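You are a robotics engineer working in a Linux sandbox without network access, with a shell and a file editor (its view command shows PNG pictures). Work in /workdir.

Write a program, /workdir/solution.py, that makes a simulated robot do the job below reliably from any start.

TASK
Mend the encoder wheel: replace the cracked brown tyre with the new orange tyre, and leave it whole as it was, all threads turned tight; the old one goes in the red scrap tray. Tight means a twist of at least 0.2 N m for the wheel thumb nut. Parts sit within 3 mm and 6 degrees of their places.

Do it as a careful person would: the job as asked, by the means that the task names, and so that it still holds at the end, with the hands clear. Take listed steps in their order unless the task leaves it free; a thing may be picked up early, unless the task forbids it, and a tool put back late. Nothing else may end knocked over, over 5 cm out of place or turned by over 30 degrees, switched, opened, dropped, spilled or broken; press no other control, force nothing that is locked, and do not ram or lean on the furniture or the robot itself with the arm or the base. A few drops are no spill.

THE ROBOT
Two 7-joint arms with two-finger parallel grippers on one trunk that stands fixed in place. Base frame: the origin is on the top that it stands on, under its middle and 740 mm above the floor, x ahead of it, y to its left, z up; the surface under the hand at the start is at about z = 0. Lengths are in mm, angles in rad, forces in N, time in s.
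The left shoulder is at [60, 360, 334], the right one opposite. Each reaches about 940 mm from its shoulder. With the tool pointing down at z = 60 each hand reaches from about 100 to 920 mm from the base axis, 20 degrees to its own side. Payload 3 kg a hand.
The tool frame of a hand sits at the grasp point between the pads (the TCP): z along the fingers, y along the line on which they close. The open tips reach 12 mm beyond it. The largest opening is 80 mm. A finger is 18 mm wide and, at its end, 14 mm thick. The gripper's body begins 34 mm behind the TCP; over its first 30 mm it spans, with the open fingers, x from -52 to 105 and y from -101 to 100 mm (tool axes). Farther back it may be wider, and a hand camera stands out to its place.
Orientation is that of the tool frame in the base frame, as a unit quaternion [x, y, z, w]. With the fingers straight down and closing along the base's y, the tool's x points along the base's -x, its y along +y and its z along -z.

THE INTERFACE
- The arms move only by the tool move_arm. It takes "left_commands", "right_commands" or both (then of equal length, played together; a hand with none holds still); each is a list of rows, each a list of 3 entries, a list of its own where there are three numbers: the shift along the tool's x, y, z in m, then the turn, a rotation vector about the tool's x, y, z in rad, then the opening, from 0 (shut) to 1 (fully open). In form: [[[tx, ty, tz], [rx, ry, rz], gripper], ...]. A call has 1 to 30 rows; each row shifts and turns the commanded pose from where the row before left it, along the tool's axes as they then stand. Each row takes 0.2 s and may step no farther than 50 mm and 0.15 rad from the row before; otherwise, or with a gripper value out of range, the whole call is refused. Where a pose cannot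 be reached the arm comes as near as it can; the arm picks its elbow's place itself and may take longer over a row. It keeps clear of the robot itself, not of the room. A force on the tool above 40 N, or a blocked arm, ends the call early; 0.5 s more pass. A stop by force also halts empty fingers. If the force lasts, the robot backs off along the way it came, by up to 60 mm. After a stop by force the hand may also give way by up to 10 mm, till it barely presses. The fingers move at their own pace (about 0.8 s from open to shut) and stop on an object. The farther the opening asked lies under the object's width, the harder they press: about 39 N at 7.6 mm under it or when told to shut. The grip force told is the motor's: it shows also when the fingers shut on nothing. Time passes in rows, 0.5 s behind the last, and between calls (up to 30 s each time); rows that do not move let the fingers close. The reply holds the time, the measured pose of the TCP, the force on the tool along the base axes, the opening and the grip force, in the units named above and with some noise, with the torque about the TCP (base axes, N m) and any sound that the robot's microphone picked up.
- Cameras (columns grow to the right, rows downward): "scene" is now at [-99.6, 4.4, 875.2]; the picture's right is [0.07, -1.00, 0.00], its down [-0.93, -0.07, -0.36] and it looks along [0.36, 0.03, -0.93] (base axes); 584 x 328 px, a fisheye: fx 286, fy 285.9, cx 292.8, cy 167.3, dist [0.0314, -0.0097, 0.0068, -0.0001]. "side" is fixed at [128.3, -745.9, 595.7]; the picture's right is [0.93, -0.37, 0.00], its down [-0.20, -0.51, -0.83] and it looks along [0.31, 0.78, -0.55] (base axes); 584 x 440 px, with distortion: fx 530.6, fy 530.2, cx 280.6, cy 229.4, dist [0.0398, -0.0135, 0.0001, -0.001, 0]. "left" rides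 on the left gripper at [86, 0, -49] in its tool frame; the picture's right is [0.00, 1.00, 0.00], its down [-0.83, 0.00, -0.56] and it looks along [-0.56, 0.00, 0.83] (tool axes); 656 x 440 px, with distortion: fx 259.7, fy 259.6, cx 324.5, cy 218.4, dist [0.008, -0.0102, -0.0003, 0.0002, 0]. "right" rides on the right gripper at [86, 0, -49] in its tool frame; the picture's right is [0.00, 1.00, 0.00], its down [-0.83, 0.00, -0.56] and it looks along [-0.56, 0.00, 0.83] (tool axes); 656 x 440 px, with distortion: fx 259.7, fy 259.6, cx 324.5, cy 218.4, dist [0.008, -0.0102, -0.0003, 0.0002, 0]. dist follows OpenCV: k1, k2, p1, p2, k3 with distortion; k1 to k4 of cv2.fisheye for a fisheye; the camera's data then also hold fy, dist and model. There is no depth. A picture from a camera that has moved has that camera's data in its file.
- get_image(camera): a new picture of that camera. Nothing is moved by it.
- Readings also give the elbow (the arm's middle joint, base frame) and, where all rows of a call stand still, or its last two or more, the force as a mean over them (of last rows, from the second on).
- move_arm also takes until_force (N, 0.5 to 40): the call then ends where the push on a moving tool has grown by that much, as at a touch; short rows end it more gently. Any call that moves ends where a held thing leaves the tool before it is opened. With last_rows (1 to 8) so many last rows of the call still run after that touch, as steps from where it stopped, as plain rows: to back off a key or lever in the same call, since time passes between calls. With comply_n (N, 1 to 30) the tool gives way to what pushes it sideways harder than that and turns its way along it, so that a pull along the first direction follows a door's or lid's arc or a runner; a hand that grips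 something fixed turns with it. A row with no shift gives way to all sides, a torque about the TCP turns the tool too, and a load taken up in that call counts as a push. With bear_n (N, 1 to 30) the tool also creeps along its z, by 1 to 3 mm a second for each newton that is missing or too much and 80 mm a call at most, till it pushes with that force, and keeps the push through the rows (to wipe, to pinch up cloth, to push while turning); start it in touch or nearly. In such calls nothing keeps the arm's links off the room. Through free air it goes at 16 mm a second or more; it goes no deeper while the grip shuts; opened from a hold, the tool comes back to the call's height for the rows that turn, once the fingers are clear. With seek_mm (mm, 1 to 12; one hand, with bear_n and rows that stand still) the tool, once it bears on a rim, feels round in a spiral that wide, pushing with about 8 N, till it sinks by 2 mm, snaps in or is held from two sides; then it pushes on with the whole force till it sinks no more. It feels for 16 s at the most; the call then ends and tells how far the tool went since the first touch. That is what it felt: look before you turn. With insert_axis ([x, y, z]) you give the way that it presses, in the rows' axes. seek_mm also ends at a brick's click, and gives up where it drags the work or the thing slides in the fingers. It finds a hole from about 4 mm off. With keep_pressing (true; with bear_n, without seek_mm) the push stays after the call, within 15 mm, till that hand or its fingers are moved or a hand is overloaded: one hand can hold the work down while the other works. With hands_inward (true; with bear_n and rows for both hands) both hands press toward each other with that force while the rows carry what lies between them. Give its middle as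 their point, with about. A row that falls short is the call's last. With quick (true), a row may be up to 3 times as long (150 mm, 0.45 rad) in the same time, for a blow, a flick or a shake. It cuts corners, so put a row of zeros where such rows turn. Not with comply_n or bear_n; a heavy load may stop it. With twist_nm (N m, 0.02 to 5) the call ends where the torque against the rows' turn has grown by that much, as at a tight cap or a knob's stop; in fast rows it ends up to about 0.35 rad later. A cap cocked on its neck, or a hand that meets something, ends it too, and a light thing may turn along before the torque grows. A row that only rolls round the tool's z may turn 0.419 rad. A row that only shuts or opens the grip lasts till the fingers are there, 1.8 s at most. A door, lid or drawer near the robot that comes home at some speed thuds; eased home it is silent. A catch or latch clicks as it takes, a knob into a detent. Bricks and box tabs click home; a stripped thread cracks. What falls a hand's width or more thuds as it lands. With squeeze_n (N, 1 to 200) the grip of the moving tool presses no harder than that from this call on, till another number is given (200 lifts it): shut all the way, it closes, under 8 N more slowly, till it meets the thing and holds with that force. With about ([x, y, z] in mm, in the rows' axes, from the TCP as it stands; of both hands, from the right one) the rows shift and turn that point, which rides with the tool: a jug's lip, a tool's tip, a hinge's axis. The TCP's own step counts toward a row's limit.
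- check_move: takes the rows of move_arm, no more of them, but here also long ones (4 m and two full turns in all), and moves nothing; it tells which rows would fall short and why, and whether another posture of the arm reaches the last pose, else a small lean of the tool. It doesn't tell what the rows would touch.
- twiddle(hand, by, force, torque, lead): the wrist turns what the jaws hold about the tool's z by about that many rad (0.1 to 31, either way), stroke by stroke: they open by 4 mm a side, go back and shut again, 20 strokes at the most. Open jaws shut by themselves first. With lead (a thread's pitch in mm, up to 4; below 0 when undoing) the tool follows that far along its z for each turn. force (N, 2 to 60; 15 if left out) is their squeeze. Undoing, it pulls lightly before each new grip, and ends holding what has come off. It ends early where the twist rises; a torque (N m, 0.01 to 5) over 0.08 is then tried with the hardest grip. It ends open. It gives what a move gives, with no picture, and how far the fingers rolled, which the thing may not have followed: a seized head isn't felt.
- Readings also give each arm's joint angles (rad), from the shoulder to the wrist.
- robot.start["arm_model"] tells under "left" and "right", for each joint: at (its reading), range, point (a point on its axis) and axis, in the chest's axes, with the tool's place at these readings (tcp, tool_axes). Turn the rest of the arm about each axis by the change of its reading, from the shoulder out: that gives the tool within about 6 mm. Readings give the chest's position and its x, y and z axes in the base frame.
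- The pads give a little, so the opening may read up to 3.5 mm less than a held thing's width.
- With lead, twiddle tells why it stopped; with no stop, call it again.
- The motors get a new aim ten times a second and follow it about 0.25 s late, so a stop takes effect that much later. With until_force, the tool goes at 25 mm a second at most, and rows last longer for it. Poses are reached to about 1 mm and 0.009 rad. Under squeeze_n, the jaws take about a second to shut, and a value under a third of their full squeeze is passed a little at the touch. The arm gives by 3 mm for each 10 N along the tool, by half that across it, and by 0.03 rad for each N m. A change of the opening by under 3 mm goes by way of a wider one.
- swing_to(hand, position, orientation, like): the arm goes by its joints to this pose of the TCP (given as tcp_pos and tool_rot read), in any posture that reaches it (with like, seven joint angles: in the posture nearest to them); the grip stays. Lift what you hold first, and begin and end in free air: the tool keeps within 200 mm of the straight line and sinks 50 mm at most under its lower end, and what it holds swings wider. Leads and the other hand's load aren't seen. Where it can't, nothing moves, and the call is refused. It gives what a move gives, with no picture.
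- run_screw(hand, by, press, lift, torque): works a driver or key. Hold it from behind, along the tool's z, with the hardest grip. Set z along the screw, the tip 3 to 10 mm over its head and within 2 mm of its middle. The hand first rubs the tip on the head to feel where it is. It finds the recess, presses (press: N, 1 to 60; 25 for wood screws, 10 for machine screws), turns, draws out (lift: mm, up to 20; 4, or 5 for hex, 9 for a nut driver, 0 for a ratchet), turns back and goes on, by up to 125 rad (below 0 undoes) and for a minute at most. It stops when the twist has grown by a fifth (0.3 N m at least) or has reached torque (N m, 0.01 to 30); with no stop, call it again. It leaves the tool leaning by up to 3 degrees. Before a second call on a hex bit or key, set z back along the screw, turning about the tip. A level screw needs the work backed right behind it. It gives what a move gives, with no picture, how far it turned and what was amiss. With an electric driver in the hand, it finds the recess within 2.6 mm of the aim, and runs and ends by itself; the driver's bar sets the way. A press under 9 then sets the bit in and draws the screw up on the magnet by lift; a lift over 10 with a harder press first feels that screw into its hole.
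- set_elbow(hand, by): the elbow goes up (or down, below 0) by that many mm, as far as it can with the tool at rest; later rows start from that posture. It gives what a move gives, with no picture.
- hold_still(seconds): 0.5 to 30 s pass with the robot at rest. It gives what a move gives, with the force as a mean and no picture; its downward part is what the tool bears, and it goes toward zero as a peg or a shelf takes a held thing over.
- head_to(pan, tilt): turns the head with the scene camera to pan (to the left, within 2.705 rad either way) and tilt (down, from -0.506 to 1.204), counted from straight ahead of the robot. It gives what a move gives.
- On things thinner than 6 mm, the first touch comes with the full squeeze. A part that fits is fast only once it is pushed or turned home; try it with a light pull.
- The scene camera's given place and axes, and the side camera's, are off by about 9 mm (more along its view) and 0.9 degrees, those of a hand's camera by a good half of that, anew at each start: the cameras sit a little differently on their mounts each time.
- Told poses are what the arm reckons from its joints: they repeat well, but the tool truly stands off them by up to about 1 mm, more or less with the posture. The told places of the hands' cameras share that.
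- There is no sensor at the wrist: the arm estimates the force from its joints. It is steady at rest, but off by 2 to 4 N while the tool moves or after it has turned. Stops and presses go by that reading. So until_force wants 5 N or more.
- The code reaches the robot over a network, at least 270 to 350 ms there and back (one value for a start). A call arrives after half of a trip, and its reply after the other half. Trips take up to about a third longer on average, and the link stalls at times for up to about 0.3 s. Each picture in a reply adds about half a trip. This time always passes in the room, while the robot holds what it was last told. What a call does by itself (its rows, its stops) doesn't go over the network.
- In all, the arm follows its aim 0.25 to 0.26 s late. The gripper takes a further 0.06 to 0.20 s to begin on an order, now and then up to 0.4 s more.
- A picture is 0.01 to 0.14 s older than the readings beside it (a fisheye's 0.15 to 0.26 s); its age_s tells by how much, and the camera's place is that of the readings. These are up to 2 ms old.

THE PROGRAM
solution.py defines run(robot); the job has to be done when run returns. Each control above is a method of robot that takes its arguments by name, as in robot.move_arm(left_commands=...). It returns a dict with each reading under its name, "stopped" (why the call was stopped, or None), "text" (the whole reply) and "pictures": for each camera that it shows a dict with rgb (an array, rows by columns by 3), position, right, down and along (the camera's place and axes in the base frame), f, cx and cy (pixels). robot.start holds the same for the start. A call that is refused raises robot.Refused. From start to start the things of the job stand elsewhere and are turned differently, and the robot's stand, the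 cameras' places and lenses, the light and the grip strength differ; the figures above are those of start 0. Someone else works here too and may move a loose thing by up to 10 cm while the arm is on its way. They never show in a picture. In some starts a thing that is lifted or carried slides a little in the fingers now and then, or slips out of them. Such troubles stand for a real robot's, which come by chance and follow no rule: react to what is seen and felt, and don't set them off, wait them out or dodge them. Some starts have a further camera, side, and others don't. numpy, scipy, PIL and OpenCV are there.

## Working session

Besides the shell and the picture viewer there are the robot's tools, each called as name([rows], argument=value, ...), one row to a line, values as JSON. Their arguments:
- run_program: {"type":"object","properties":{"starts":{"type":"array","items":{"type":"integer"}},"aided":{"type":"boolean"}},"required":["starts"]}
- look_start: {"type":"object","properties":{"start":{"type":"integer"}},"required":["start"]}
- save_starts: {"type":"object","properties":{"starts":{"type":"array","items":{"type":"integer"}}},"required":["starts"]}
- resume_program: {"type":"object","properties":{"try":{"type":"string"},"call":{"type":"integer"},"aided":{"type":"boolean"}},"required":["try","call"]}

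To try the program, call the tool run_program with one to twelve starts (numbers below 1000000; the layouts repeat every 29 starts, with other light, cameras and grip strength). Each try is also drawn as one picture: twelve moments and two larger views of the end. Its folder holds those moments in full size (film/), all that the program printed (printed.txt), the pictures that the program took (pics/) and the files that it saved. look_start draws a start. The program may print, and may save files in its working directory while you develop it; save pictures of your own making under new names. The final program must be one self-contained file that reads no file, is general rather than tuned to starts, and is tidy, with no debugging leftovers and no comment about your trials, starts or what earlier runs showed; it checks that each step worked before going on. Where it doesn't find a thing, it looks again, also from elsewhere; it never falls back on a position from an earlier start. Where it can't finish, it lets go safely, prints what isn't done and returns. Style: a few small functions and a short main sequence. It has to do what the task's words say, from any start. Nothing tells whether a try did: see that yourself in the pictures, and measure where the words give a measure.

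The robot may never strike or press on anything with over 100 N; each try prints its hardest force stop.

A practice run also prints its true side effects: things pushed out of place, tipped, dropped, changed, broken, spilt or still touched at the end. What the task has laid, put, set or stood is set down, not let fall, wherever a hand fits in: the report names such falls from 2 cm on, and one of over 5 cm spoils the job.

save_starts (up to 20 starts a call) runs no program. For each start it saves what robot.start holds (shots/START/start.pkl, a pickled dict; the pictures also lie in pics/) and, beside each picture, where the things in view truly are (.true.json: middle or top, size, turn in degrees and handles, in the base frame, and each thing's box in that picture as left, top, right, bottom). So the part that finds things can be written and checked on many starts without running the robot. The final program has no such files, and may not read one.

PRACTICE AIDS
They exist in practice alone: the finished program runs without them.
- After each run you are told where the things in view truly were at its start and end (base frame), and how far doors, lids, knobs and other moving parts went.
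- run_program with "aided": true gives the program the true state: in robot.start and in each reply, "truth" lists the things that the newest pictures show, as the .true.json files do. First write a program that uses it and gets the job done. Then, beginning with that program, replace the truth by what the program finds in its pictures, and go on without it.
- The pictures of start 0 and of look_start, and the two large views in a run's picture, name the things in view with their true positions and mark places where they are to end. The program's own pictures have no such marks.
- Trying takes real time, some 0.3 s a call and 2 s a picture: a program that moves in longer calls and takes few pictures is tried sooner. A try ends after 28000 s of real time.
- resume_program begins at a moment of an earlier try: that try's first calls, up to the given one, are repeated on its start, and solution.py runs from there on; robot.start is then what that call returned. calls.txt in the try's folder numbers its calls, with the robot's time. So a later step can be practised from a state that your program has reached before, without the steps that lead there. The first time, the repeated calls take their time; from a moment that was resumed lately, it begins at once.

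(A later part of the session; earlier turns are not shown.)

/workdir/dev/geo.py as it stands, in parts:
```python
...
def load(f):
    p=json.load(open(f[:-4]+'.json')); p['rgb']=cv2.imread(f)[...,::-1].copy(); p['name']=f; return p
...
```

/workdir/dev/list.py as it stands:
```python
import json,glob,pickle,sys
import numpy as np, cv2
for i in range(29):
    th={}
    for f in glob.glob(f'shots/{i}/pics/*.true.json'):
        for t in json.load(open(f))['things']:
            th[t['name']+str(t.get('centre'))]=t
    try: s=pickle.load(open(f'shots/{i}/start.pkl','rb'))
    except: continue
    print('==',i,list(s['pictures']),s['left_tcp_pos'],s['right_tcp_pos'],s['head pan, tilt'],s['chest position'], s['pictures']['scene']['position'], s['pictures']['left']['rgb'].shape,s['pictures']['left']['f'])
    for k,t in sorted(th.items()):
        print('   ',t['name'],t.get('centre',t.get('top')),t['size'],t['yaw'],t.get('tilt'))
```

```bash
cd /workdir && python3 dev/list.py | cut -c1-170 | head -330 | grep -v "brass\|seal\|strip" | head -230
```

```text
== 0 ['scene', 'right', 'left', 'side'] [553.4, 79.5, 319.8] [458.6, -315.2, 307.9] [0.072, 1.201] [0.0, -0.1, 334.0] [-99.6   4.4 875.2] (440, 656, 3) 259.7
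    blue side plate [270.0, -50.0, 91.0] [48.0, 48.0, 14.0] -90.0 0
    core tube [361.0, -625.0, 26.0] [28.0, 28.0, 51.0] -90.0 0
    core tube [365.0, -565.0, 26.0] [28.0, 28.0, 51.0] -90.0 0
    cracked brown tyre [270.0, -50.0, 76.0] [56.0, 56.0, 16.0] -90.0 0
    leaflet [532.0, -114.0, 133.0] [420.0, 193.0, 265.0] -84.0 0
    needle holder [295.0, -605.0, 14.0] [140.0, 36.0, 28.0] -90.0 0
    new orange tyre [249.0, 197.0, 8.0] [56.0, 56.0, 16.0] 84.0 0
    red scrap tray [320.0, -285.0, 14.0] [130.0, 110.0, 28.0] -90.0 0
    scrap [320.0, -285.0, 4.0] [124.0, 104.0] -90.0 None
    smooth black tyre [385.0, 150.0, 8.0] [56.0, 56.0, 16.0] -90.0 0
    wheel thumb nut [270.0, -50.0, 105.0] [27.0, 27.0, 15.0] -90.0 0
== 1 ['scene', 'right', 'left', 'side'] [623.0, 36.8, 329.3] [466.3, -406.7, 388.6] [-0.349, 1.201] [0.0, -0.2, 333.9] [-103.1  -20.8  875.2] (440, 656, 3) 259.7
    blue side plate [270.0, -150.0, 91.0] [48.0, 48.0, 14.0] -90.0 0
    cracked brown tyre [270.0, -150.0, 76.0] [56.0, 56.0, 16.0] -90.0 0
    leaflet [548.0, -183.0, 133.0] [420.0, 193.0, 265.0] -90.0 0
    new orange tyre [270.0, 131.0, 8.0] [56.0, 56.0, 16.0] -165.0 0
    red scrap tray [374.0, -74.0, 14.0] [130.0, 110.0, 28.0] -91.0 0
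    scrap [374.0, -74.0, 4.0] [124.0, 104.0] -91.0 None
    smooth black tyre [385.0, 50.0, 8.0] [56.0, 56.0, 16.0] -90.0 0
    wheel thumb nut [270.0, -150.0, 105.0] [27.0, 27.0, 15.0] -90.0 0
== 2 ['scene', 'right', 'left', 'side'] [487.6, 462.3, 320.1] [484.5, -28.9, 297.5] [-0.351, 0.796] [-0.1, 0.0, 334.0] [-75.7 -30.8 906. ] (440, 656, 3) 259.7
    blue side plate [220.0, 150.0, 91.0] [48.0, 48.0, 14.0] -90.0 0
    cracked brown tyre [220.0, 150.0, 76.0] [56.0, 56.0, 16.0] -90.0 0
    leaflet [520.0, 253.0, 133.0] [420.0, 193.0, 265.0] -88.0 0
    new orange tyre [336.0, 208.0, 8.0] [56.0, 56.0, 16.0] 110.0 0
    red scrap tray [270.0, -85.0, 14.0] [130.0, 110.0, 28.0] -90.0 0
    scrap [270.0, -85.0, 4.0] [124.0, 104.0] -90.0 None
    smooth black tyre [335.0, 350.0, 8.0] [56.0, 56.0, 16.0] -90.0 0
    wheel thumb nut [220.0, 150.0, 105.0] [27.0, 27.0, 15.0] -90.0 0
== 3 ['scene', 'right', 'left', 'side'] [456.6, 492.2, 343.0] [555.3, -70.7, 317.0] [0.25, 1.201] [0.1, 0.1, 334.1] [-101.3   15.   875.2] (440, 656, 3) 259.7
    blue side plate [220.0, 100.0, 91.0] [48.0, 48.0, 14.0] -90.0 0
    cracked brown tyre [220.0, 100.0, 76.0] [56.0, 56.0, 16.0] -90.0 0
    leaflet [489.0, 208.0, 133.0] [420.0, 193.0, 265.0] -91.0 0
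    new orange tyre [67.0, 198.0, 8.0] [56.0, 56.0, 16.0] 93.0 0
    red scrap tray [270.0, -135.0, 14.0] [130.0, 110.0, 28.0] -90.0 0
    scrap [270.0, -135.0, 4.0] [124.0, 104.0] -90.0 None
    smooth black tyre [335.0, 300.0, 8.0] [56.0, 56.0, 16.0] -90.0 0
    wheel thumb nut [220.0, 100.0, 105.0] [27.0, 27.0, 15.0] -90.0 0
== 4 ['scene', 'right', 'left', 'side'] [478.8, 77.4, 382.0] [500.6, -261.8, 303.7] [-0.489, 0.883] [0.2, -0.0, 334.1] [-80.3 -42.4 891.4] (440, 656, 3) 259.7
    blue side plate [270.0, -50.0, 91.0] [48.0, 48.0, 14.0] -90.0 0
    core tube [365.0, -565.0, 26.0] [28.0, 28.0, 51.0] -90.0 0
    cracked brown tyre [270.0, -50.0, 76.0] [56.0, 56.0, 16.0] -90.0 0
    leaflet [576.0, 23.0, 133.0] [420.0, 193.0, 265.0] -91.0 0
    new orange tyre [159.0, 204.0, 8.0] [56.0, 56.0, 16.0] 177.0 0
    red scrap tray [320.0, -285.0, 14.0] [130.0, 110.0, 28.0] -90.0 0
    scrap [320.0, -285.0, 4.0] [124.0, 104.0] -90.0 None
    smooth black tyre [385.0, 150.0, 8.0] [56.0, 56.0, 16.0] -90.0 0
    wheel thumb nut [270.0, -50.0, 105.0] [27.0, 27.0, 15.0] -90.0 0
== 5 ['scene', 'right', 'left', 'side'] [539.6, 394.9, 311.7] [551.6, -94.8, 301.7] [-0.545, 1.201] [-0.0, 0.2, 334.0] [-108.2  -31.5  875.3] (440, 656, 3) 259.7
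    blue side plate [220.0, 50.0, 91.0] [48.0, 48.0, 14.0] -90.0 0
    cracked brown tyre [220.0, 50.0, 76.0] [56.0, 56.0, 16.0] -90.0 0
    leaflet [506.0, -49.0, 133.0] [420.0, 193.0, 265.0] -84.0 0
    new orange tyre [229.0, 256.0, 8.0] [56.0, 56.0, 16.0] 67.0 0
    red scrap tray [270.0, -185.0, 14.0] [130.0, 110.0, 28.0] -90.0 0
    scrap [270.0, -185.0, 4.0] [124.0, 104.0] -90.0 None
    smooth black tyre [335.0, 250.0, 8.0] [56.0, 56.0, 16.0] -90.0 0
    wheel thumb nut [220.0, 50.0, 105.0] [27.0, 27.0, 15.0] -90.0 0
== 6 ['scene', 'right', 'left', 'side'] [564.9, 392.5, 302.7] [589.9, -160.5, 300.9] [0.014, 0.782] [-0.0, -0.0, 334.0] [-69.5   1.2 907.4] (440, 656, 3) 259.7
    blue side plate [220.0, 50.0, 91.0] [48.0, 48.0, 14.0] -90.0 0
    cracked brown tyre [220.0, 50.0, 76.0] [56.0, 56.0, 16.0] -90.0 0
    leaflet [478.0, -48.0, 133.0] [420.0, 193.0, 265.0] -87.0 0
    new orange tyre [234.0, 198.0, 8.0] [56.0, 56.0, 16.0] 41.0 0
    red scrap tray [270.0, -185.0, 14.0] [130.0, 110.0, 28.0] -90.0 0
    scrap [270.0, -185.0, 4.0] [124.0, 104.0] -90.0 None
    smooth black tyre [335.0, 250.0, 8.0] [56.0, 56.0, 16.0] -90.0 0
    wheel thumb nut [220.0, 50.0, 105.0] [27.0, 27.0, 15.0] -90.0 0
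== 7 ['scene', 'right', 'left', 'side'] [635.2, 198.5, 324.9] [520.0, -417.6, 382.3] [0.468, 1.201] [-0.1, 0.0, 333.8] [-105.9   27.2  875.3] (440, 656, 3) 259.7
    blue side plate [270.0, -50.0, 91.0] [48.0, 48.0, 14.0] -90.0 0
    core tube [361.0, -625.0, 26.0] [28.0, 28.0, 51.0] -90.0 0
    core tube [365.0, -565.0, 26.0] [28.0, 28.0, 51.0] -90.0 0
    cracked brown tyre [270.0, -50.0, 76.0] [56.0, 56.0, 16.0] -90.0 0
    leaflet [540.0, -28.0, 133.0] [420.0, 193.0, 265.0] -86.0 0
    new orange tyre [138.0, 184.0, 8.0] [56.0, 56.0, 16.0] -109.0 0
    plunger needle [295.0, -560.0, 29.0] [12.0, 12.0, 50.0] -90.0 0
    red scrap tray [320.0, -285.0, 14.0] [130.0, 110.0, 28.0] -90.0 0
    scrap [320.0, -285.0, 4.0] [124.0, 104.0] -90.0 None
    smooth black tyre [385.0, 150.0, 8.0] [56.0, 56.0, 16.0] -90.0 0
    wheel thumb nut [270.0, -50.0, 105.0] [27.0, 27.0, 15.0] -90.0 0
== 8 ['scene', 'right', 'left', 'side'] [413.4, 434.1, 394.6] [485.2, 14.2, 321.0] [0.504, 1.161] [0.0, -0.1, 334.0] [-104.1   30.9  877.7] (440, 656, 3) 259.7
    blue side plate [220.0, 100.0, 91.0] [48.0, 48.0, 14.0] -90.0 0
    cracked brown tyre [220.0, 100.0, 76.0] [56.0, 56.0, 16.0] -90.0 0
    leaflet [521.0, 19.0, 133.0] [420.0, 193.0, 265.0] -92.0 0
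    new orange tyre [307.0, 384.0, 8.0] [56.0, 56.0, 16.0] -11.0 0
    red scrap tray [270.0, -135.0, 14.0] [130.0, 110.0, 28.0] -90.0 0
    scrap [270.0, -135.0, 4.0] [124.0, 104.0] -90.0 None
    smooth black tyre [335.0, 300.0, 8.0] [56.0, 56.0, 16.0] -90.0 0
    wheel thumb nut [220.0, 100.0, 105.0] [27.0, 27.0, 15.0] -90.0 0
== 9 ['scene', 'right', 'left', 'side'] [587.2, 48.2, 336.8] [421.6, -300.7, 294.0] [-0.695, 1.178] [0.1, 0.1, 333.8] [-112.   -40.1  876.6] (440, 656, 3) 259.7
    blue side plate [270.0, -50.0, 91.0] [48.0, 48.0, 14.0] -90.0 0
    core tube [361.0, -625.0, 26.0] [28.0, 28.0, 51.0] -90.0 0
    core tube [365.0, -565.0, 26.0] [28.0, 28.0, 51.0] -90.0 0
    cracked brown tyre [270.0, -50.0, 76.0] [56.0, 56.0, 16.0] -90.0 0
    leaflet [559.0, -129.0, 133.0] [420.0, 193.0, 265.0] -93.0 0
    needle holder [295.0, -605.0, 14.0] [140.0, 36.0, 28.0] -90.0 0
    new orange tyre [225.0, 119.0, 8.0] [56.0, 56.0, 16.0] -40.0 0
    plunger needle [295.0, -560.0, 29.0] [12.0, 12.0, 50.0] -90.0 0
    plunger needle [295.0, -605.0, 29.0] [12.0, 12.0, 50.0] -90.0 0
    red scrap tray [320.0, -285.0, 14.0] [130.0, 110.0, 28.0] -90.0 0
    scrap [320.0, -285.0, 4.0] [124.0, 104.0] -90.0 None
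    smooth black tyre [385.0, 150.0, 8.0] [56.0, 56.0, 16.0] -90.0 0
    wheel thumb nut [270.0, -50.0, 105.0] [27.0, 27.0, 15.0] -90.0 0
== 10 ['scene', 'right', 'left', 'side'] [523.9, 149.7, 351.3] [494.6, -289.5, 354.6] [-0.904, 1.201] [-0.1, -0.1, 333.8] [-122.6  -47.5  875.3] (440, 656, 3) 259.7
    blue side plate [270.0, 0.0, 91.0] [48.0, 48.0, 14.0] -90.0 0
    core tube [365.0, -515.0, 26.0] [28.0, 28.0, 51.0] -90.0 0
    cracked brown tyre [270.0, 0.0, 76.0] [56.0, 56.0, 16.0] -90.0 0
    leaflet [576.0, 88.0, 133.0] [420.0, 193.0, 265.0] -91.0 0
    new orange tyre [188.0, -20.0, 8.0] [56.0, 56.0, 16.0] 154.0 0
    red scrap tray [320.0, -235.0, 14.0] [130.0, 110.0, 28.0] -90.0 0
    scrap [320.0, -235.0, 4.0] [124.0, 104.0] -90.0 None
    smooth black tyre [385.0, 200.0, 8.0] [56.0, 56.0, 16.0] -90.0 0
    wheel thumb nut [270.0, 0.0, 105.0] [27.0, 27.0, 15.0] -90.0 0
== 11 ['scene', 'right', 'left', 'side'] [537.8, 107.5, 382.5] [594.8, -359.7, 334.9] [0.279, 1.201] [-0.1, -0.2, 334.1] [-101.8   16.7  875.2] (440, 656, 3) 259.7
    blue side plate [270.0, -50.0, 91.0] [48.0, 48.0, 14.0] -90.0 0
    core tube [365.0, -565.0, 26.0] [28.0, 28.0, 51.0] -90.0 0
    cracked brown tyre [270.0, -50.0, 76.0] [56.0, 56.0, 16.0] -90.0 0
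    leaflet [548.0, -127.0, 133.0] [420.0, 193.0, 265.0] -101.0 0
    new orange tyre [164.0, 201.0, 8.0] [56.0, 56.0, 16.0] -107.0 0
    red scrap tray [320.0, -285.0, 14.0] [130.0, 110.0, 28.0] -90.0 0
    scrap [320.0, -285.0, 4.0] [124.0, 104.0] -90.0 None
    smooth black tyre [385.0, 150.0, 8.0] [56.0, 56.0, 16.0] -90.0 0
    wheel thumb nut [270.0, -50.0, 105.0] [27.0, 27.0, 15.0] -90.0 0
== 12 ['scene', 'right', 'left', 'side'] [484.2, 34.3, 297.9] [444.9, -378.1, 381.1] [0.143, 1.201] [0.0, -0.0, 333.9] [-100.1    8.6  875.3] (440, 656, 3) 259.7
    blue side plate [220.0, 0.0, 91.0] [48.0, 48.0, 14.0] -90.0 0
    core tube [311.0, -575.0, 26.0] [28.0, 28.0, 51.0] -90.0 0
    core tube [315.0, -515.0, 26.0] [28.0, 28.0, 51.0] -90.0 0
    cracked brown tyre [220.0, 0.0, 76.0] [56.0, 56.0, 16.0] -90.0 0
    leaflet [500.0, -58.0, 133.0] [420.0, 193.0, 265.0] -89.0 0
    new orange tyre [313.0, -77.0, 8.0] [56.0, 56.0, 16.0] 122.0 0
    plunger needle [245.0, -510.0, 29.0] [12.0, 12.0, 50.0] -90.0 0
    plunger needle [245.0, -555.0, 29.0] [12.0, 12.0, 50.0] -90.0 0
    red scrap tray [270.0, -235.0, 14.0] [130.0, 110.0, 28.0] -90.0 0
    scrap [270.0, -235.0, 4.0] [124.0, 104.0] -90.0 None
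    smooth black tyre [335.0, 200.0, 8.0] [56.0, 56.0, 16.0] -90.0 0
    wheel thumb nut [220.0, 0.0, 105.0] [27.0, 27.0, 15.0] -90.0 0
== 13 ['scene', 'right', 'left', 'side'] [534.3, 227.4, 334.0] [527.6, -180.1, 376.6] [0.616, 1.047] [0.1, -0.0, 334.1] [-100.3   42.2  885.5] (440, 656, 3) 259.7
    blue side plate [270.0, 50.0, 91.0] [48.0, 48.0, 14.0] -90.0 0
    cracked brown tyre [270.0, 50.0, 76.0] [56.0, 56.0, 16.0] -90.0 0
    leaflet [547.0, 116.0, 133.0] [420.0, 193.0, 265.0] -87.0 0
    new orange tyre [141.0, 90.0, 8.0] [56.0, 56.0, 16.0] 16.0 0
    red scrap tray [320.0, -185.0, 14.0] [130.0, 110.0, 28.0] -90.0 0
    scrap [320.0, -185.0, 4.0] [124.0, 104.0] -90.0 None
    smooth black tyre [385.0, 250.0, 8.0] [56.0, 56.0, 16.0] -90.0 0
    wheel thumb nut [270.0, 50.0, 105.0] [27.0, 27.0, 15.0] -90.0 0
== 14 ['scene', 'right', 'left', 'side'] [607.1, 245.7, 320.5] [509.5, -209.8, 342.3] [-0.157, 1.201] [-0.0, -0.0, 334.0] [-100.2   -9.5  875.2] (440, 656, 3) 259.7
    blue side plate [270.0, 0.0, 91.0] [48.0, 48.0, 14.0] -90.0 0
    cracked brown tyre [270.0, 0.0, 76.0] [56.0, 56.0, 16.0] -90.0 0
    leaflet [539.0, -88.0, 133.0] [420.0, 193.0, 265.0] -101.0 0
    new orange tyre [178.0, 125.0, 8.0] [56.0, 56.0, 16.0] -176.0 0
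    red scrap tray [320.0, -235.0, 14.0] [130.0, 110.0, 28.0] -90.0 0
    scrap [320.0, -235.0, 4.0] [124.0, 104.0] -90.0 None
    smooth black tyre [385.0, 200.0, 8.0] [56.0, 56.0, 16.0] -90.0 0
    wheel thumb nut [270.0, 0.0, 105.0] [27.0, 27.0, 15.0] -90.0 0
== 15 ['scene', 'right', 'left', 'side'] [495.8, 282.4, 355.9] [566.3, -170.9, 325.7] [-0.62, 0.99] [-0.1, 0.1, 334.0] [-97.  -44.9 889.8] (440, 656, 3) 259.7
    blue side plate [270.0, 50.0, 91.0] [48.0, 48.0, 14.0] -90.0 0
    cracked brown tyre [270.0, 50.0, 76.0] [56.0, 56.0, 16.0] -90.0 0
    leaflet [562.0, 18.0, 133.0] [420.0, 193.0, 265.0] -96.0 0
    new orange tyre [116.0, 125.0, 8.0] [56.0, 56.0, 16.0] -54.0 0
    red scrap tray [320.0, -185.0, 14.0] [130.0, 110.0, 28.0] -90.0 0
    scrap [320.0, -185.0, 4.0] [124.0, 104.0] -90.0 None
    smooth black tyre [385.0, 250.0, 8.0] [56.0, 56.0, 16.0] -90.0 0
    wheel thumb nut [270.0, 50.0, 105.0] [27.0, 27.0, 15.0] -90.0 0
== 16 ['scene', 'right', 'left', 'side'] [536.2, 378.2, 318.1] [472.9, -108.8, 382.0] [-0.241, 0.855] [0.1, 0.2, 333.8] [-76.2 -20.6 900.8] (440, 656, 3) 259.7
    blue side plate [270.0, 50.0, 91.0] [48.0, 48.0, 14.0] -90.0 0
    cracked brown tyre [270.0, 50.0, 76.0] [56.0, 56.0, 16.0] -90.0 0
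    leaflet [579.0, -32.0, 133.0] [420.0, 193.0, 265.0] -92.0 0
    new orange tyre [229.0, 274.0, 8.0] [56.0, 56.0, 16.0] 115.0 0
    red scrap tray [320.0, -185.0, 14.0] [130.0, 110.0, 28.0] -90.0 0
    scrap [320.0, -185.0, 4.0] [124.0, 104.0] -90.0 None
    smooth black tyre [385.0, 250.0, 8.0] [56.0, 56.0, 16.0] -90.0 0
    wheel thumb nut [270.0, 50.0, 105.0] [27.0, 27.0, 15.0] -90.0 0
== 17 ['scene', 'right', 'left', 'side'] [598.8, 129.6, 396.7] [537.3, -315.4, 324.0] [0.178, 1.201] [-0.1, -0.1, 334.0] [-100.4   10.7  875.2] (440, 656, 3) 259.7
    blue side plate [270.0, -50.0, 91.0] [48.0, 48.0, 14.0] -90.0 0
    core tube [365.0, -565.0, 26.0] [28.0, 28.0, 51.0] -90.0 0
    cracked brown tyre [270.0, -50.0, 76.0] [56.0, 56.0, 16.0] -90.0 0
    leaflet [573.0, 20.0, 133.0] [420.0, 193.0, 265.0] -93.0 0
    new orange tyre [135.0, 250.0, 8.0] [56.0, 56.0, 16.0] -122.0 0
    plunger needle [295.0, -560.0, 29.0] [12.0, 12.0, 50.0] -90.0 0
    red scrap tray [320.0, -285.0, 14.0] [130.0, 110.0, 28.0] -90.0 0
    scrap [320.0, -285.0, 4.0] [124.0, 104.0] -90.0 None
    smooth black tyre [385.0, 150.0, 8.0] [56.0, 56.0, 16.0] -90.0 0
    wheel thumb nut [270.0, -50.0, 105.0] [27.0, 27.0, 15.0] -90.0 0
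== 18 ['scene', 'right', 'left', 'side'] [484.7, 244.2, 367.8] [573.2, -211.9, 307.2] [-0.757, 1.148] [0.0, 0.1, 333.9] [-112.8  -44.6  878.5] (440, 656, 3) 259.7
    blue side plate [220.0, 50.0, 91.0] [48.0, 48.0, 14.0] -90.0 0
    cracked brown tyre [220.0, 50.0, 76.0] [56.0, 56.0, 16.0] -90.0 0
    leaflet [520.0, 107.0, 133.0] [420.0, 193.0, 265.0] -87.0 0
    new orange tyre [115.0, 123.0, 8.0] [56.0, 56.0, 16.0] 105.0 0
    red scrap tray [270.0, -185.0, 14.0] [130.0, 110.0, 28.0] -90.0 0
    scrap [270.0, -185.0, 4.0] [124.0, 104.0] -90.0 None
    smooth black tyre [335.0, 250.0, 8.0] [56.0, 56.0, 16.0] -90.0 0
    wheel thumb nut [220.0, 50.0, 105.0] [27.0, 27.0, 15.0] -90.0 0
== 19 ['scene', 'right', 'left', 'side'] [581.4, 285.1, 323.6] [626.0, -252.8, 293.4] [-0.185, 1.201] [0.0, 0.0, 334.1] [-100.5  -11.2  875.3] (440, 656, 3) 259.7
    blue side plate [270.0, 50.0, 91.0] [48.0, 48.0, 14.0] -90.0 0
    core tube [365.0, -465.0, 26.0] [28.0, 28.0, 51.0] -90.0 0
    cracked brown tyre [270.0, 50.0, 76.0] [56.0, 56.0, 16.0] -90.0 0
    leaflet [529.0, 59.0, 133.0] [420.0, 193.0, 265.0] -90.0 0
    new orange tyre [151.0, 177.0, 8.0] [56.0, 56.0, 16.0] 123.0 0
    red scrap tray [320.0, -185.0, 14.0] [130.0, 110.0, 28.0] -90.0 0
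    scrap [320.0, -185.0, 4.0] [124.0, 104.0] -90.0 None
    smooth black tyre [385.0, 250.0, 8.0] [56.0, 56.0, 16.0] -90.0 0
    wheel thumb nut [270.0, 50.0, 105.0] [27.0, 27.0, 15.0] -90.0 0
== 20 ['scene', 'right', 'left', 'side'] [610.7, 261.3, 305.6] [469.2, -295.3, 334.3] [-0.531, 1.201] [0.0, -0.0, 333.9] [-107.7  -30.6  875.3] (440, 656, 3) 259.7
    blue side plate [270.0, 0.0, 91.0] [48.0, 48.0, 14.0] -90.0 0
    core tube [361.0, -575.0, 26.0] [28.0, 28.0, 51.0] -90.0 0
    core tube [365.0, -515.0, 26.0] [28.0, 28.0, 51.0] -90.0 0
    cracked brown tyre [270.0, 0.0, 76.0] [56.0, 56.0, 16.0] -90.0 0
    leaflet [561.0, -14.0, 133.0] [420.0, 193.0, 265.0] -96.0 0
    needle holder [295.0, -555.0, 14.0] [140.0, 36.0, 28.0] -90.0 0
    new orange tyre [149.0, 135.0, 8.0] [56.0, 56.0, 16.0] 106.0 0
    plunger needle [295.0, -510.0, 29.0] [12.0, 12.0, 50.0] -90.0 0
    plunger needle [295.0, -555.0, 29.0] [12.0, 12.0, 50.0] -90.0 0
    red scrap tray [320.0, -235.0, 14.0] [130.0, 110.0, 28.0] -90.0 0
    scrap [320.0, -235.0, 4.0] [124.0, 104.0] -90.0 None
    smooth black tyre [385.0, 200.0, 8.0] [56.0, 56.0, 16.0] -90.0 0
    wheel thumb nut [270.0, 0.0, 105.0] [27.0, 27.0, 15.0] -90.0 0
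== 21 ['scene', 'right', 'left', 'side'] [518.9, 335.1, 367.0] [532.6, -172.5, 304.5] [0.628, 1.201] [-0.0, -0.1, 334.1] [-111.    35.6  875.2] (440, 656, 3) 259.7
    blue side plate [270.0, 50.0, 91.0] [48.0, 48.0, 14.0] -90.0 0
    core tube [365.0, -465.0, 26.0] [28.0, 28.0, 51.0] -90.0 0
    cracked brown tyre [270.0, 50.0, 76.0] [56.0, 56.0, 16.0] -90.0 0
    leaflet [534.0, 15.0, 133.0] [420.0, 193.0, 265.0] -91.0 0
    new orange tyre [218.0, 201.0, 8.0] [56.0, 56.0, 16.0] 46.0 0
    red scrap tray [320.0, -185.0, 14.0] [130.0, 110.0, 28.0] -90.0 0
    scrap [320.0, -185.0, 4.0] [124.0, 104.0] -90.0 None
    smooth black tyre [385.0, 250.0, 8.0] [56.0, 56.0, 16.0] -90.0 0
    wheel thumb nut [270.0, 50.0, 105.0] [27.0, 27.0, 15.0] -90.0 0
== 22 ['scene', 'right', 'left', 'side'] [517.7, 258.8, 366.9] [492.2, -159.8, 320.0] [0.035, 1.201] [-0.1, 0.1, 334.1] [-99.5   2.  875.3] (440, 656, 3) 259.7
    blue side plate [270.0, 50.0, 91.0] [48.0, 48.0, 14.0] -90.0 0
    core tube [365.0, -465.0, 26.0] [28.0, 28.0, 51.0] -90.0 0
    cracked brown tyre [270.0, 50.0, 76.0] [56.0, 56.0, 16.0] -90.0 0
    leaflet [505.0, -12.0, 133.0] [420.0, 193.0, 265.0] -90.0 0
```

View /workdir/start0/pics/000_scene.png

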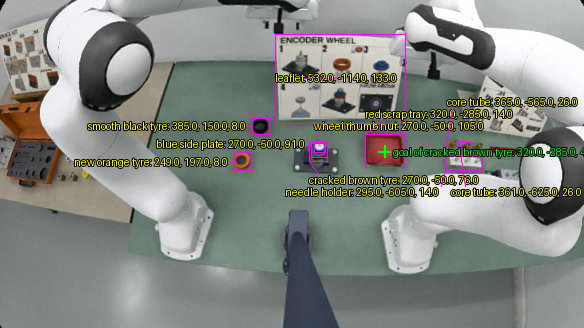

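View /workdir/start0/pics/000_side.png

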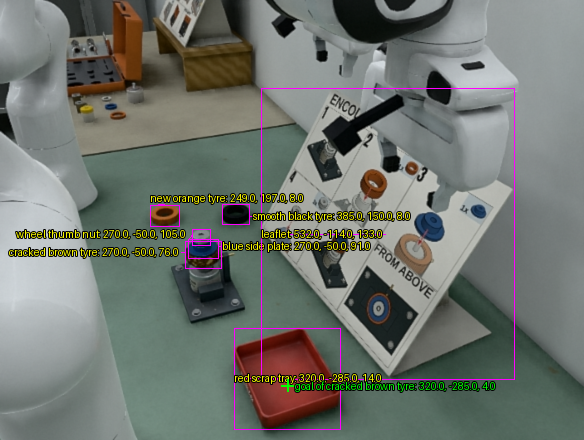

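```bash
cd /workdir && for r in 004 007 008 009 010; do echo $r; ls runs/${r}*/pics | grep -c right.png; ls runs/${r}*/ ; done; ls runs/007*/pics | head -40; cat dev/e4.py; cat dev/mont.py
```

```text
004
9
a.pkl
b.pkl
b2.pkl
bs.pkl
c.pkl
c2.pkl
calls.txt
cs.pkl
d.pkl
e.pkl
film
film.png
leaf.pkl
pics
printed.txt
solution.py
007
11
a.pkl
b.pkl
c.pkl
calls.txt
d.pkl
e.pkl
f.pkl
film
film.png
g.pkl
h.pkl
i.pkl
j.pkl
k.pkl
pics
printed.txt
solution.py
008
15
a.pkl
b.pkl
c.pkl
calls.txt
d.pkl
e.pkl
f.pkl
film
film.png
g.pkl
h.pkl
i.pkl
j.pkl
k.pkl
l.pkl
m.pkl
n.pkl
o.pkl
pics
printed.txt
solution.py
009
8
a.pkl
b.pkl
c.pkl
calls.txt
d.pkl
e.pkl
f.pkl
film
film.png
g.pkl
h.pkl
i.pkl
j.pkl
k.pkl
l.pkl
pics
printed.txt
solution.py
010
16
a.pkl
calls.txt
film
film.png
pics
printed.txt
solution.py
024_right.json
024_right.png
026_right.json
026_right.png
030_right.json
030_right.png
032_right.json
032_right.png
039_right.json
039_right.png
042_right.json
042_right.png
047_right.json
047_right.png
050_right.json
050_right.png
052_right.json
052_right.png
054_right.json
054_right.png
056_right.json
056_right.png
def run(robot):
    R=Arm(robot,'right'); R.grip=0
    w=np.array([270.,-50,0]); D=down(0)
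    n=np.array([270.,90,0])
    R.go(n+[0,0,160],D); R.go(n+[0,0,40],D)
    for i in range(8): R.send([[[0.0003,0,0],[0,0,0],0]])
    for i in range(8): R.send([[[0,0,0.0003],[0,0,0],0]])
    R.go(n+[0,0,10],D,step=2,until_force=6); R.send([[[0,0,0],[0,0,0],0]]*3)
    tr(R.pic('a'))
    R.jaws(60); R.send([[[0,0,-0.03],[0,0,0],R.grip]]);tr(R.pic('b'))
    R.go(n+[0,0,150],D); R.jaws(80); R.go(w+[0,0,150],D); R.go(w+[0,0,120],D); tr(R.pic('c'))
    R.go(w+[0,0,79],D,step=8,still=2); tr(R.pic('d'))
    R.jaws(0,n=3,squeeze_n=25); tr(R.pic('e'))
    for z in (83,87,91,95,100): R.go(w+[0,0,z],D,step=2,still=3)
    R.go(w+[0,0,135],D,step=5,still=2); tr(R.pic('f'))
    R.go(w+[25,0,150],D); tr(R.pic('g'))
    t=np.array([320.,-285,0])
    R.go(t+[0,0,150],D); R.go(t+[0,0,50],D); tr(R.pic('h'))
    R.go(t+[0,0,10],D,step=3,until_force=6); R.jaws(70); R.go(t+[0,0,80],D); tr(R.pic('i'))
    R.jaws(80)
    R.go(t+[0,0,150],D); R.go(w+[0,0,150],D); R.go(w+[0,0,120],D); tr(R.pic('j'))
    R.go(w+[0,0,85],D); tr(R.pic('k')); R.go(w+[0,0,150],D)
    o=np.array([249.,197,0])
    R.go(o+[0,0,150],D); R.go(o+[0,0,50],D); rep=R.pic('l'); tr(rep)
    o=truth(rep,'new orange tyre')*[1,1,0]; print(o)
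    R.go(o+[0,0,50],D); R.go(o+[0,0,14],D,step=5); R.jaws(0,n=3); tr(R.pic('m'))
    R.go(o+[0,0,150],D); R.go(w+[0,0,150],D); R.go(w+[0,0,130],D); tr(R.pic('n'))
    R.go(w+[0,0,104],D,step=5,still=2); tr(R.pic('o'))
import cv2,numpy as np,sys
def mont(files,cols,out,scale=1):
    ims=[cv2.imread(f) if isinstance(f,str) else f for f in files]
    h=max(i.shape[0] for i in ims);w=max(i.shape[1] for i in ims)
    rows=(len(ims)+cols-1)//cols
    M=np.zeros((rows*h,cols*w,3),np.uint8)
    for k,i in enumerate(ims):
        M[k//cols*h:k//cols*h+i.shape[0],k%cols*w:k%cols*w+i.shape[1]]=i
    if scale!=1: M=cv2.resize(M,None,fx=scale,fy=scale,interpolation=cv2.INTER_AREA if scale<1 else cv2.INTER_CUBIC)
    cv2.imwrite(out,M)
if __name__=='__main__':
    mont(sys.argv[4:],int(sys.argv[2]),sys.argv[1],float(sys.argv[3]))
```

```bash
cd /workdir && python3 - <<'E'
import json,glob,numpy as np
for i in range(29):
    T={}
    for f in glob.glob(f'shots/{i}/pics/*.true.json'):
        for t in json.load(open(f))['things']:
            if t['name']=='leaflet' and t['size'][0]!=420: continue
            T[t['name']]=t
    w=np.array(T['blue side plate']['centre'])[:2]; o=np.array(T['new orange tyre']['centre'])[:2]; t=np.array(T['red scrap tray']['centre'])[:2]; l=T['leaflet']
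    b=np.array(T['smooth black tyre']['centre'])[:2]
    d=lambda p:[int(np.linalg.norm(p-[60,s])) for s in (360,-360)]
    print(i,'wheel',w,d(w),'orange',o,d(o),'tray',t,d(t),'black',b,'leaf',l['centre'][:2],l['yaw'])
E
```

```text
0 wheel [270. -50.] [460, 374] orange [249. 197.] [249, 588] tray [ 320. -285.] [695, 270] black [385. 150.] leaf [532.0, -114.0] -84.0
1 wheel [ 270. -150.] [551, 296] orange [270. 131.] [310, 534] tray [374. -74.] [535, 424] black [385.  50.] leaf [548.0, -183.0] -90.0
2 wheel [220. 150.] [264, 534] orange [336. 208.] [315, 631] tray [270. -85.] [492, 346] black [335. 350.] leaf [520.0, 253.0] -88.0
3 wheel [220. 100.] [305, 487] orange [ 67. 198.] [162, 558] tray [ 270. -135.] [537, 307] black [335. 300.] leaf [489.0, 208.0] -91.0
4 wheel [270. -50.] [460, 374] orange [159. 204.] [184, 572] tray [ 320. -285.] [695, 270] black [385. 150.] leaf [576.0, 23.0] -91.0
5 wheel [220.  50.] [348, 440] orange [229. 256.] [198, 638] tray [ 270. -185.] [584, 273] black [335. 250.] leaf [506.0, -49.0] -84.0
6 wheel [220.  50.] [348, 440] orange [234. 198.] [237, 584] tray [ 270. -185.] [584, 273] black [335. 250.] leaf [478.0, -48.0] -87.0
7 wheel [270. -50.] [460, 374] orange [138. 184.] [192, 549] tray [ 320. -285.] [695, 270] black [385. 150.] leaf [540.0, -28.0] -86.0
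8 wheel [220. 100.] [305, 487] orange [307. 384.] [248, 783] tray [ 270. -135.] [537, 307] black [335. 300.] leaf [521.0, 19.0] -92.0
9 wheel [270. -50.] [460, 374] orange [225. 119.] [292, 506] tray [ 320. -285.] [695, 270] black [385. 150.] leaf [559.0, -129.0] -93.0
10 wheel [270.   0.] [416, 416] orange [188. -20.] [400, 363] tray [ 320. -235.] [649, 288] black [385. 200.] leaf [576.0, 88.0] -91.0
11 wheel [270. -50.] [460, 374] orange [164. 201.] [189, 570] tray [ 320. -285.] [695, 270] black [385. 150.] leaf [548.0, -127.0] -101.0
12 wheel [220.   0.] [393, 393] orange [313. -77.] [504, 379] tray [ 270. -235.] [630, 244] black [335. 200.] leaf [500.0, -58.0] -89.0
13 wheel [270.  50.] [374, 460] orange [141.  90.] [281, 457] tray [ 320. -185.] [603, 313] black [385. 250.] leaf [547.0, 116.0] -87.0
14 wheel [270.   0.] [416, 416] orange [178. 125.] [262, 499] tray [ 320. -235.] [649, 288] black [385. 200.] leaf [539.0, -88.0] -101.0
15 wheel [270.  50.] [374, 460] orange [116. 125.] [241, 488] tray [ 320. -185.] [603, 313] black [385. 250.] leaf [562.0, 18.0] -96.0
16 wheel [270.  50.] [374, 460] orange [229. 274.] [189, 656] tray [ 320. -185.] [603, 313] black [385. 250.] leaf [579.0, -32.0] -92.0
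17 wheel [270. -50.] [460, 374] orange [135. 250.] [133, 614] tray [ 320. -285.] [695, 270] black [385. 150.] leaf [573.0, 20.0] -93.0
18 wheel [220.  50.] [348, 440] orange [115. 123.] [243, 486] tray [ 270. -185.] [584, 273] black [335. 250.] leaf [520.0, 107.0] -87.0
19 wheel [270.  50.] [374, 460] orange [151. 177.] [204, 544] tray [ 320. -185.] [603, 313] black [385. 250.] leaf [529.0, 59.0] -90.0
20 wheel [270.   0.] [416, 416] orange [149. 135.] [241, 502] tray [ 320. -235.] [649, 288] black [385. 200.] leaf [561.0, -14.0] -96.0
21 wheel [270.  50.] [374, 460] orange [218. 201.] [224, 582] tray [ 320. -185.] [603, 313] black [385. 250.] leaf [534.0, 15.0] -91.0
22 wheel [270.  50.] [374, 460] orange [117. 114.] [252, 477] tray [ 320. -185.] [603, 313] black [385. 250.] leaf [505.0, -12.0] -90.0
23 wheel [270.  50.] [374, 460] orange [109.  97.] [267, 459] tray [ 320. -185.] [603, 313] black [385. 250.] leaf [571.0, -9.0] -94.0
24 wheel [220.  50.] [348, 440] orange [209. 265.] [176, 642] tray [ 270. -185.] [584, 273] black [335. 250.] leaf [494.0, 2.0] -91.0
25 wheel [270.  50.] [374, 460] orange [200. -40.] [423, 349] tray [ 320. -185.] [603, 313] black [385. 250.] leaf [583.0, 60.0] -89.0
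26 wheel [170.  50.] [328, 424] orange [152. 264.] [132, 630] tray [ 220. -185.] [568, 237] black [285. 250.] leaf [483.0, 49.0] -91.0
27 wheel [270.  50.] [374, 460] orange [292. 269.] [249, 670] tray [ 320. -185.] [603, 313] black [385. 250.] leaf [572.0, 92.0] -87.0
28 wheel [270. 150.] [296, 551] orange [220. 338.] [161, 716] tray [320. -85.] [515, 378] black [385. 350.] leaf [560.0, 88.0] -92.0
```

```bash
cd /workdir && python3 dev/mont.py dev/a.png 3 0.8 $(ls runs/007*/pics/*_right.png | sed -n '1p;3p;6p;8p;9p;11p') $(ls runs/008*/pics/*_right.png | sed -n '6p;8p;12p;13p;14p;15p'); python3 - <<'E'
import pickle
s=pickle.load(open('/workdir/shots/0/start.pkl','rb'))
import pprint
pprint.pprint(s['arm_model'],width=200,compact=True)
E
```

```text
{'left': {'at': [0.45239, 0.07173, 0.06615, 2.01132, -0.00611, 1.06029, 0.51941],
          'axis': [[0.0, 0.0, -1.0], [0.437, 0.8994, 0.0], [-0.0644, 0.0313, -0.9974], [0.4954, 0.8686, -0.0047], [-0.7561, 0.4339, 0.49], [0.498, 0.8672, 0.0006], [0.001, -0.0013, 1.0]],
          'point': [[60.0, 360.0, 0.0], [60.0, 360.0, 0.0], [80.3, 350.1, 315.2], [151.8, 309.3, 309.3], [477.4, 123.0, 193.1], [477.4, 123.0, 193.1], [553.6, 79.3, 85.9]],
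          'range': [[-2.86234, 2.86234], [-1.72788, 1.72788], [-2.86234, 2.86234], [0.10472, 3.03687], [-2.86234, 2.86234], [-0.57596, 3.12414], [-3.64774, 2.07694]],
          'slides': [False, False, False, False, False, False, False],
          'tcp': [553.5, 79.4, -14.1],
          'tool_axes': [[-1.0, 0.0019, 0.001], [0.0019, 1.0, 0.0013], [-0.001, 0.0013, -1.0]]},
 'right': {'at': [0.04782, -0.42028, 0.06178, 2.56965, 0.03002, 0.99152, 0.08849],
           'axis': [[0.0, 0.0, 1.0], [-0.0478, 0.9989, 0.0], [-0.4075, -0.0195, 0.913], [-0.1039, 0.9943, -0.0252], [0.8337, 0.0733, -0.5473], [-0.0876, 0.9962, -0.0001], [0.0001, -0.0001, -1.0]],
           'point': [[60.0, -360.0, 0.0], [60.0, -360.0, 0.0], [-68.8, -366.2, 288.5], [6.1, -357.5, 322.1], [371.0, -322.9, 181.0], [371.0, -322.9, 181.0], [458.6, -315.2, 74.0]],
           'range': [[-2.86234, 2.86234], [-1.72788, 1.72788], [-2.86234, 2.86234], [0.10472, 3.03687], [-2.86234, 2.86234], [-0.57596, 3.12414], [-3.64774, 2.07694]],
           'slides': [False, False, False, False, False, False, False],
           'tcp': [458.6, -315.2, -26.0],
           'tool_axes': [[-1.0, 0.0007, -0.0001], [0.0007, 1.0, -0.0001], [0.0001, -0.0001, -1.0]]}}
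```

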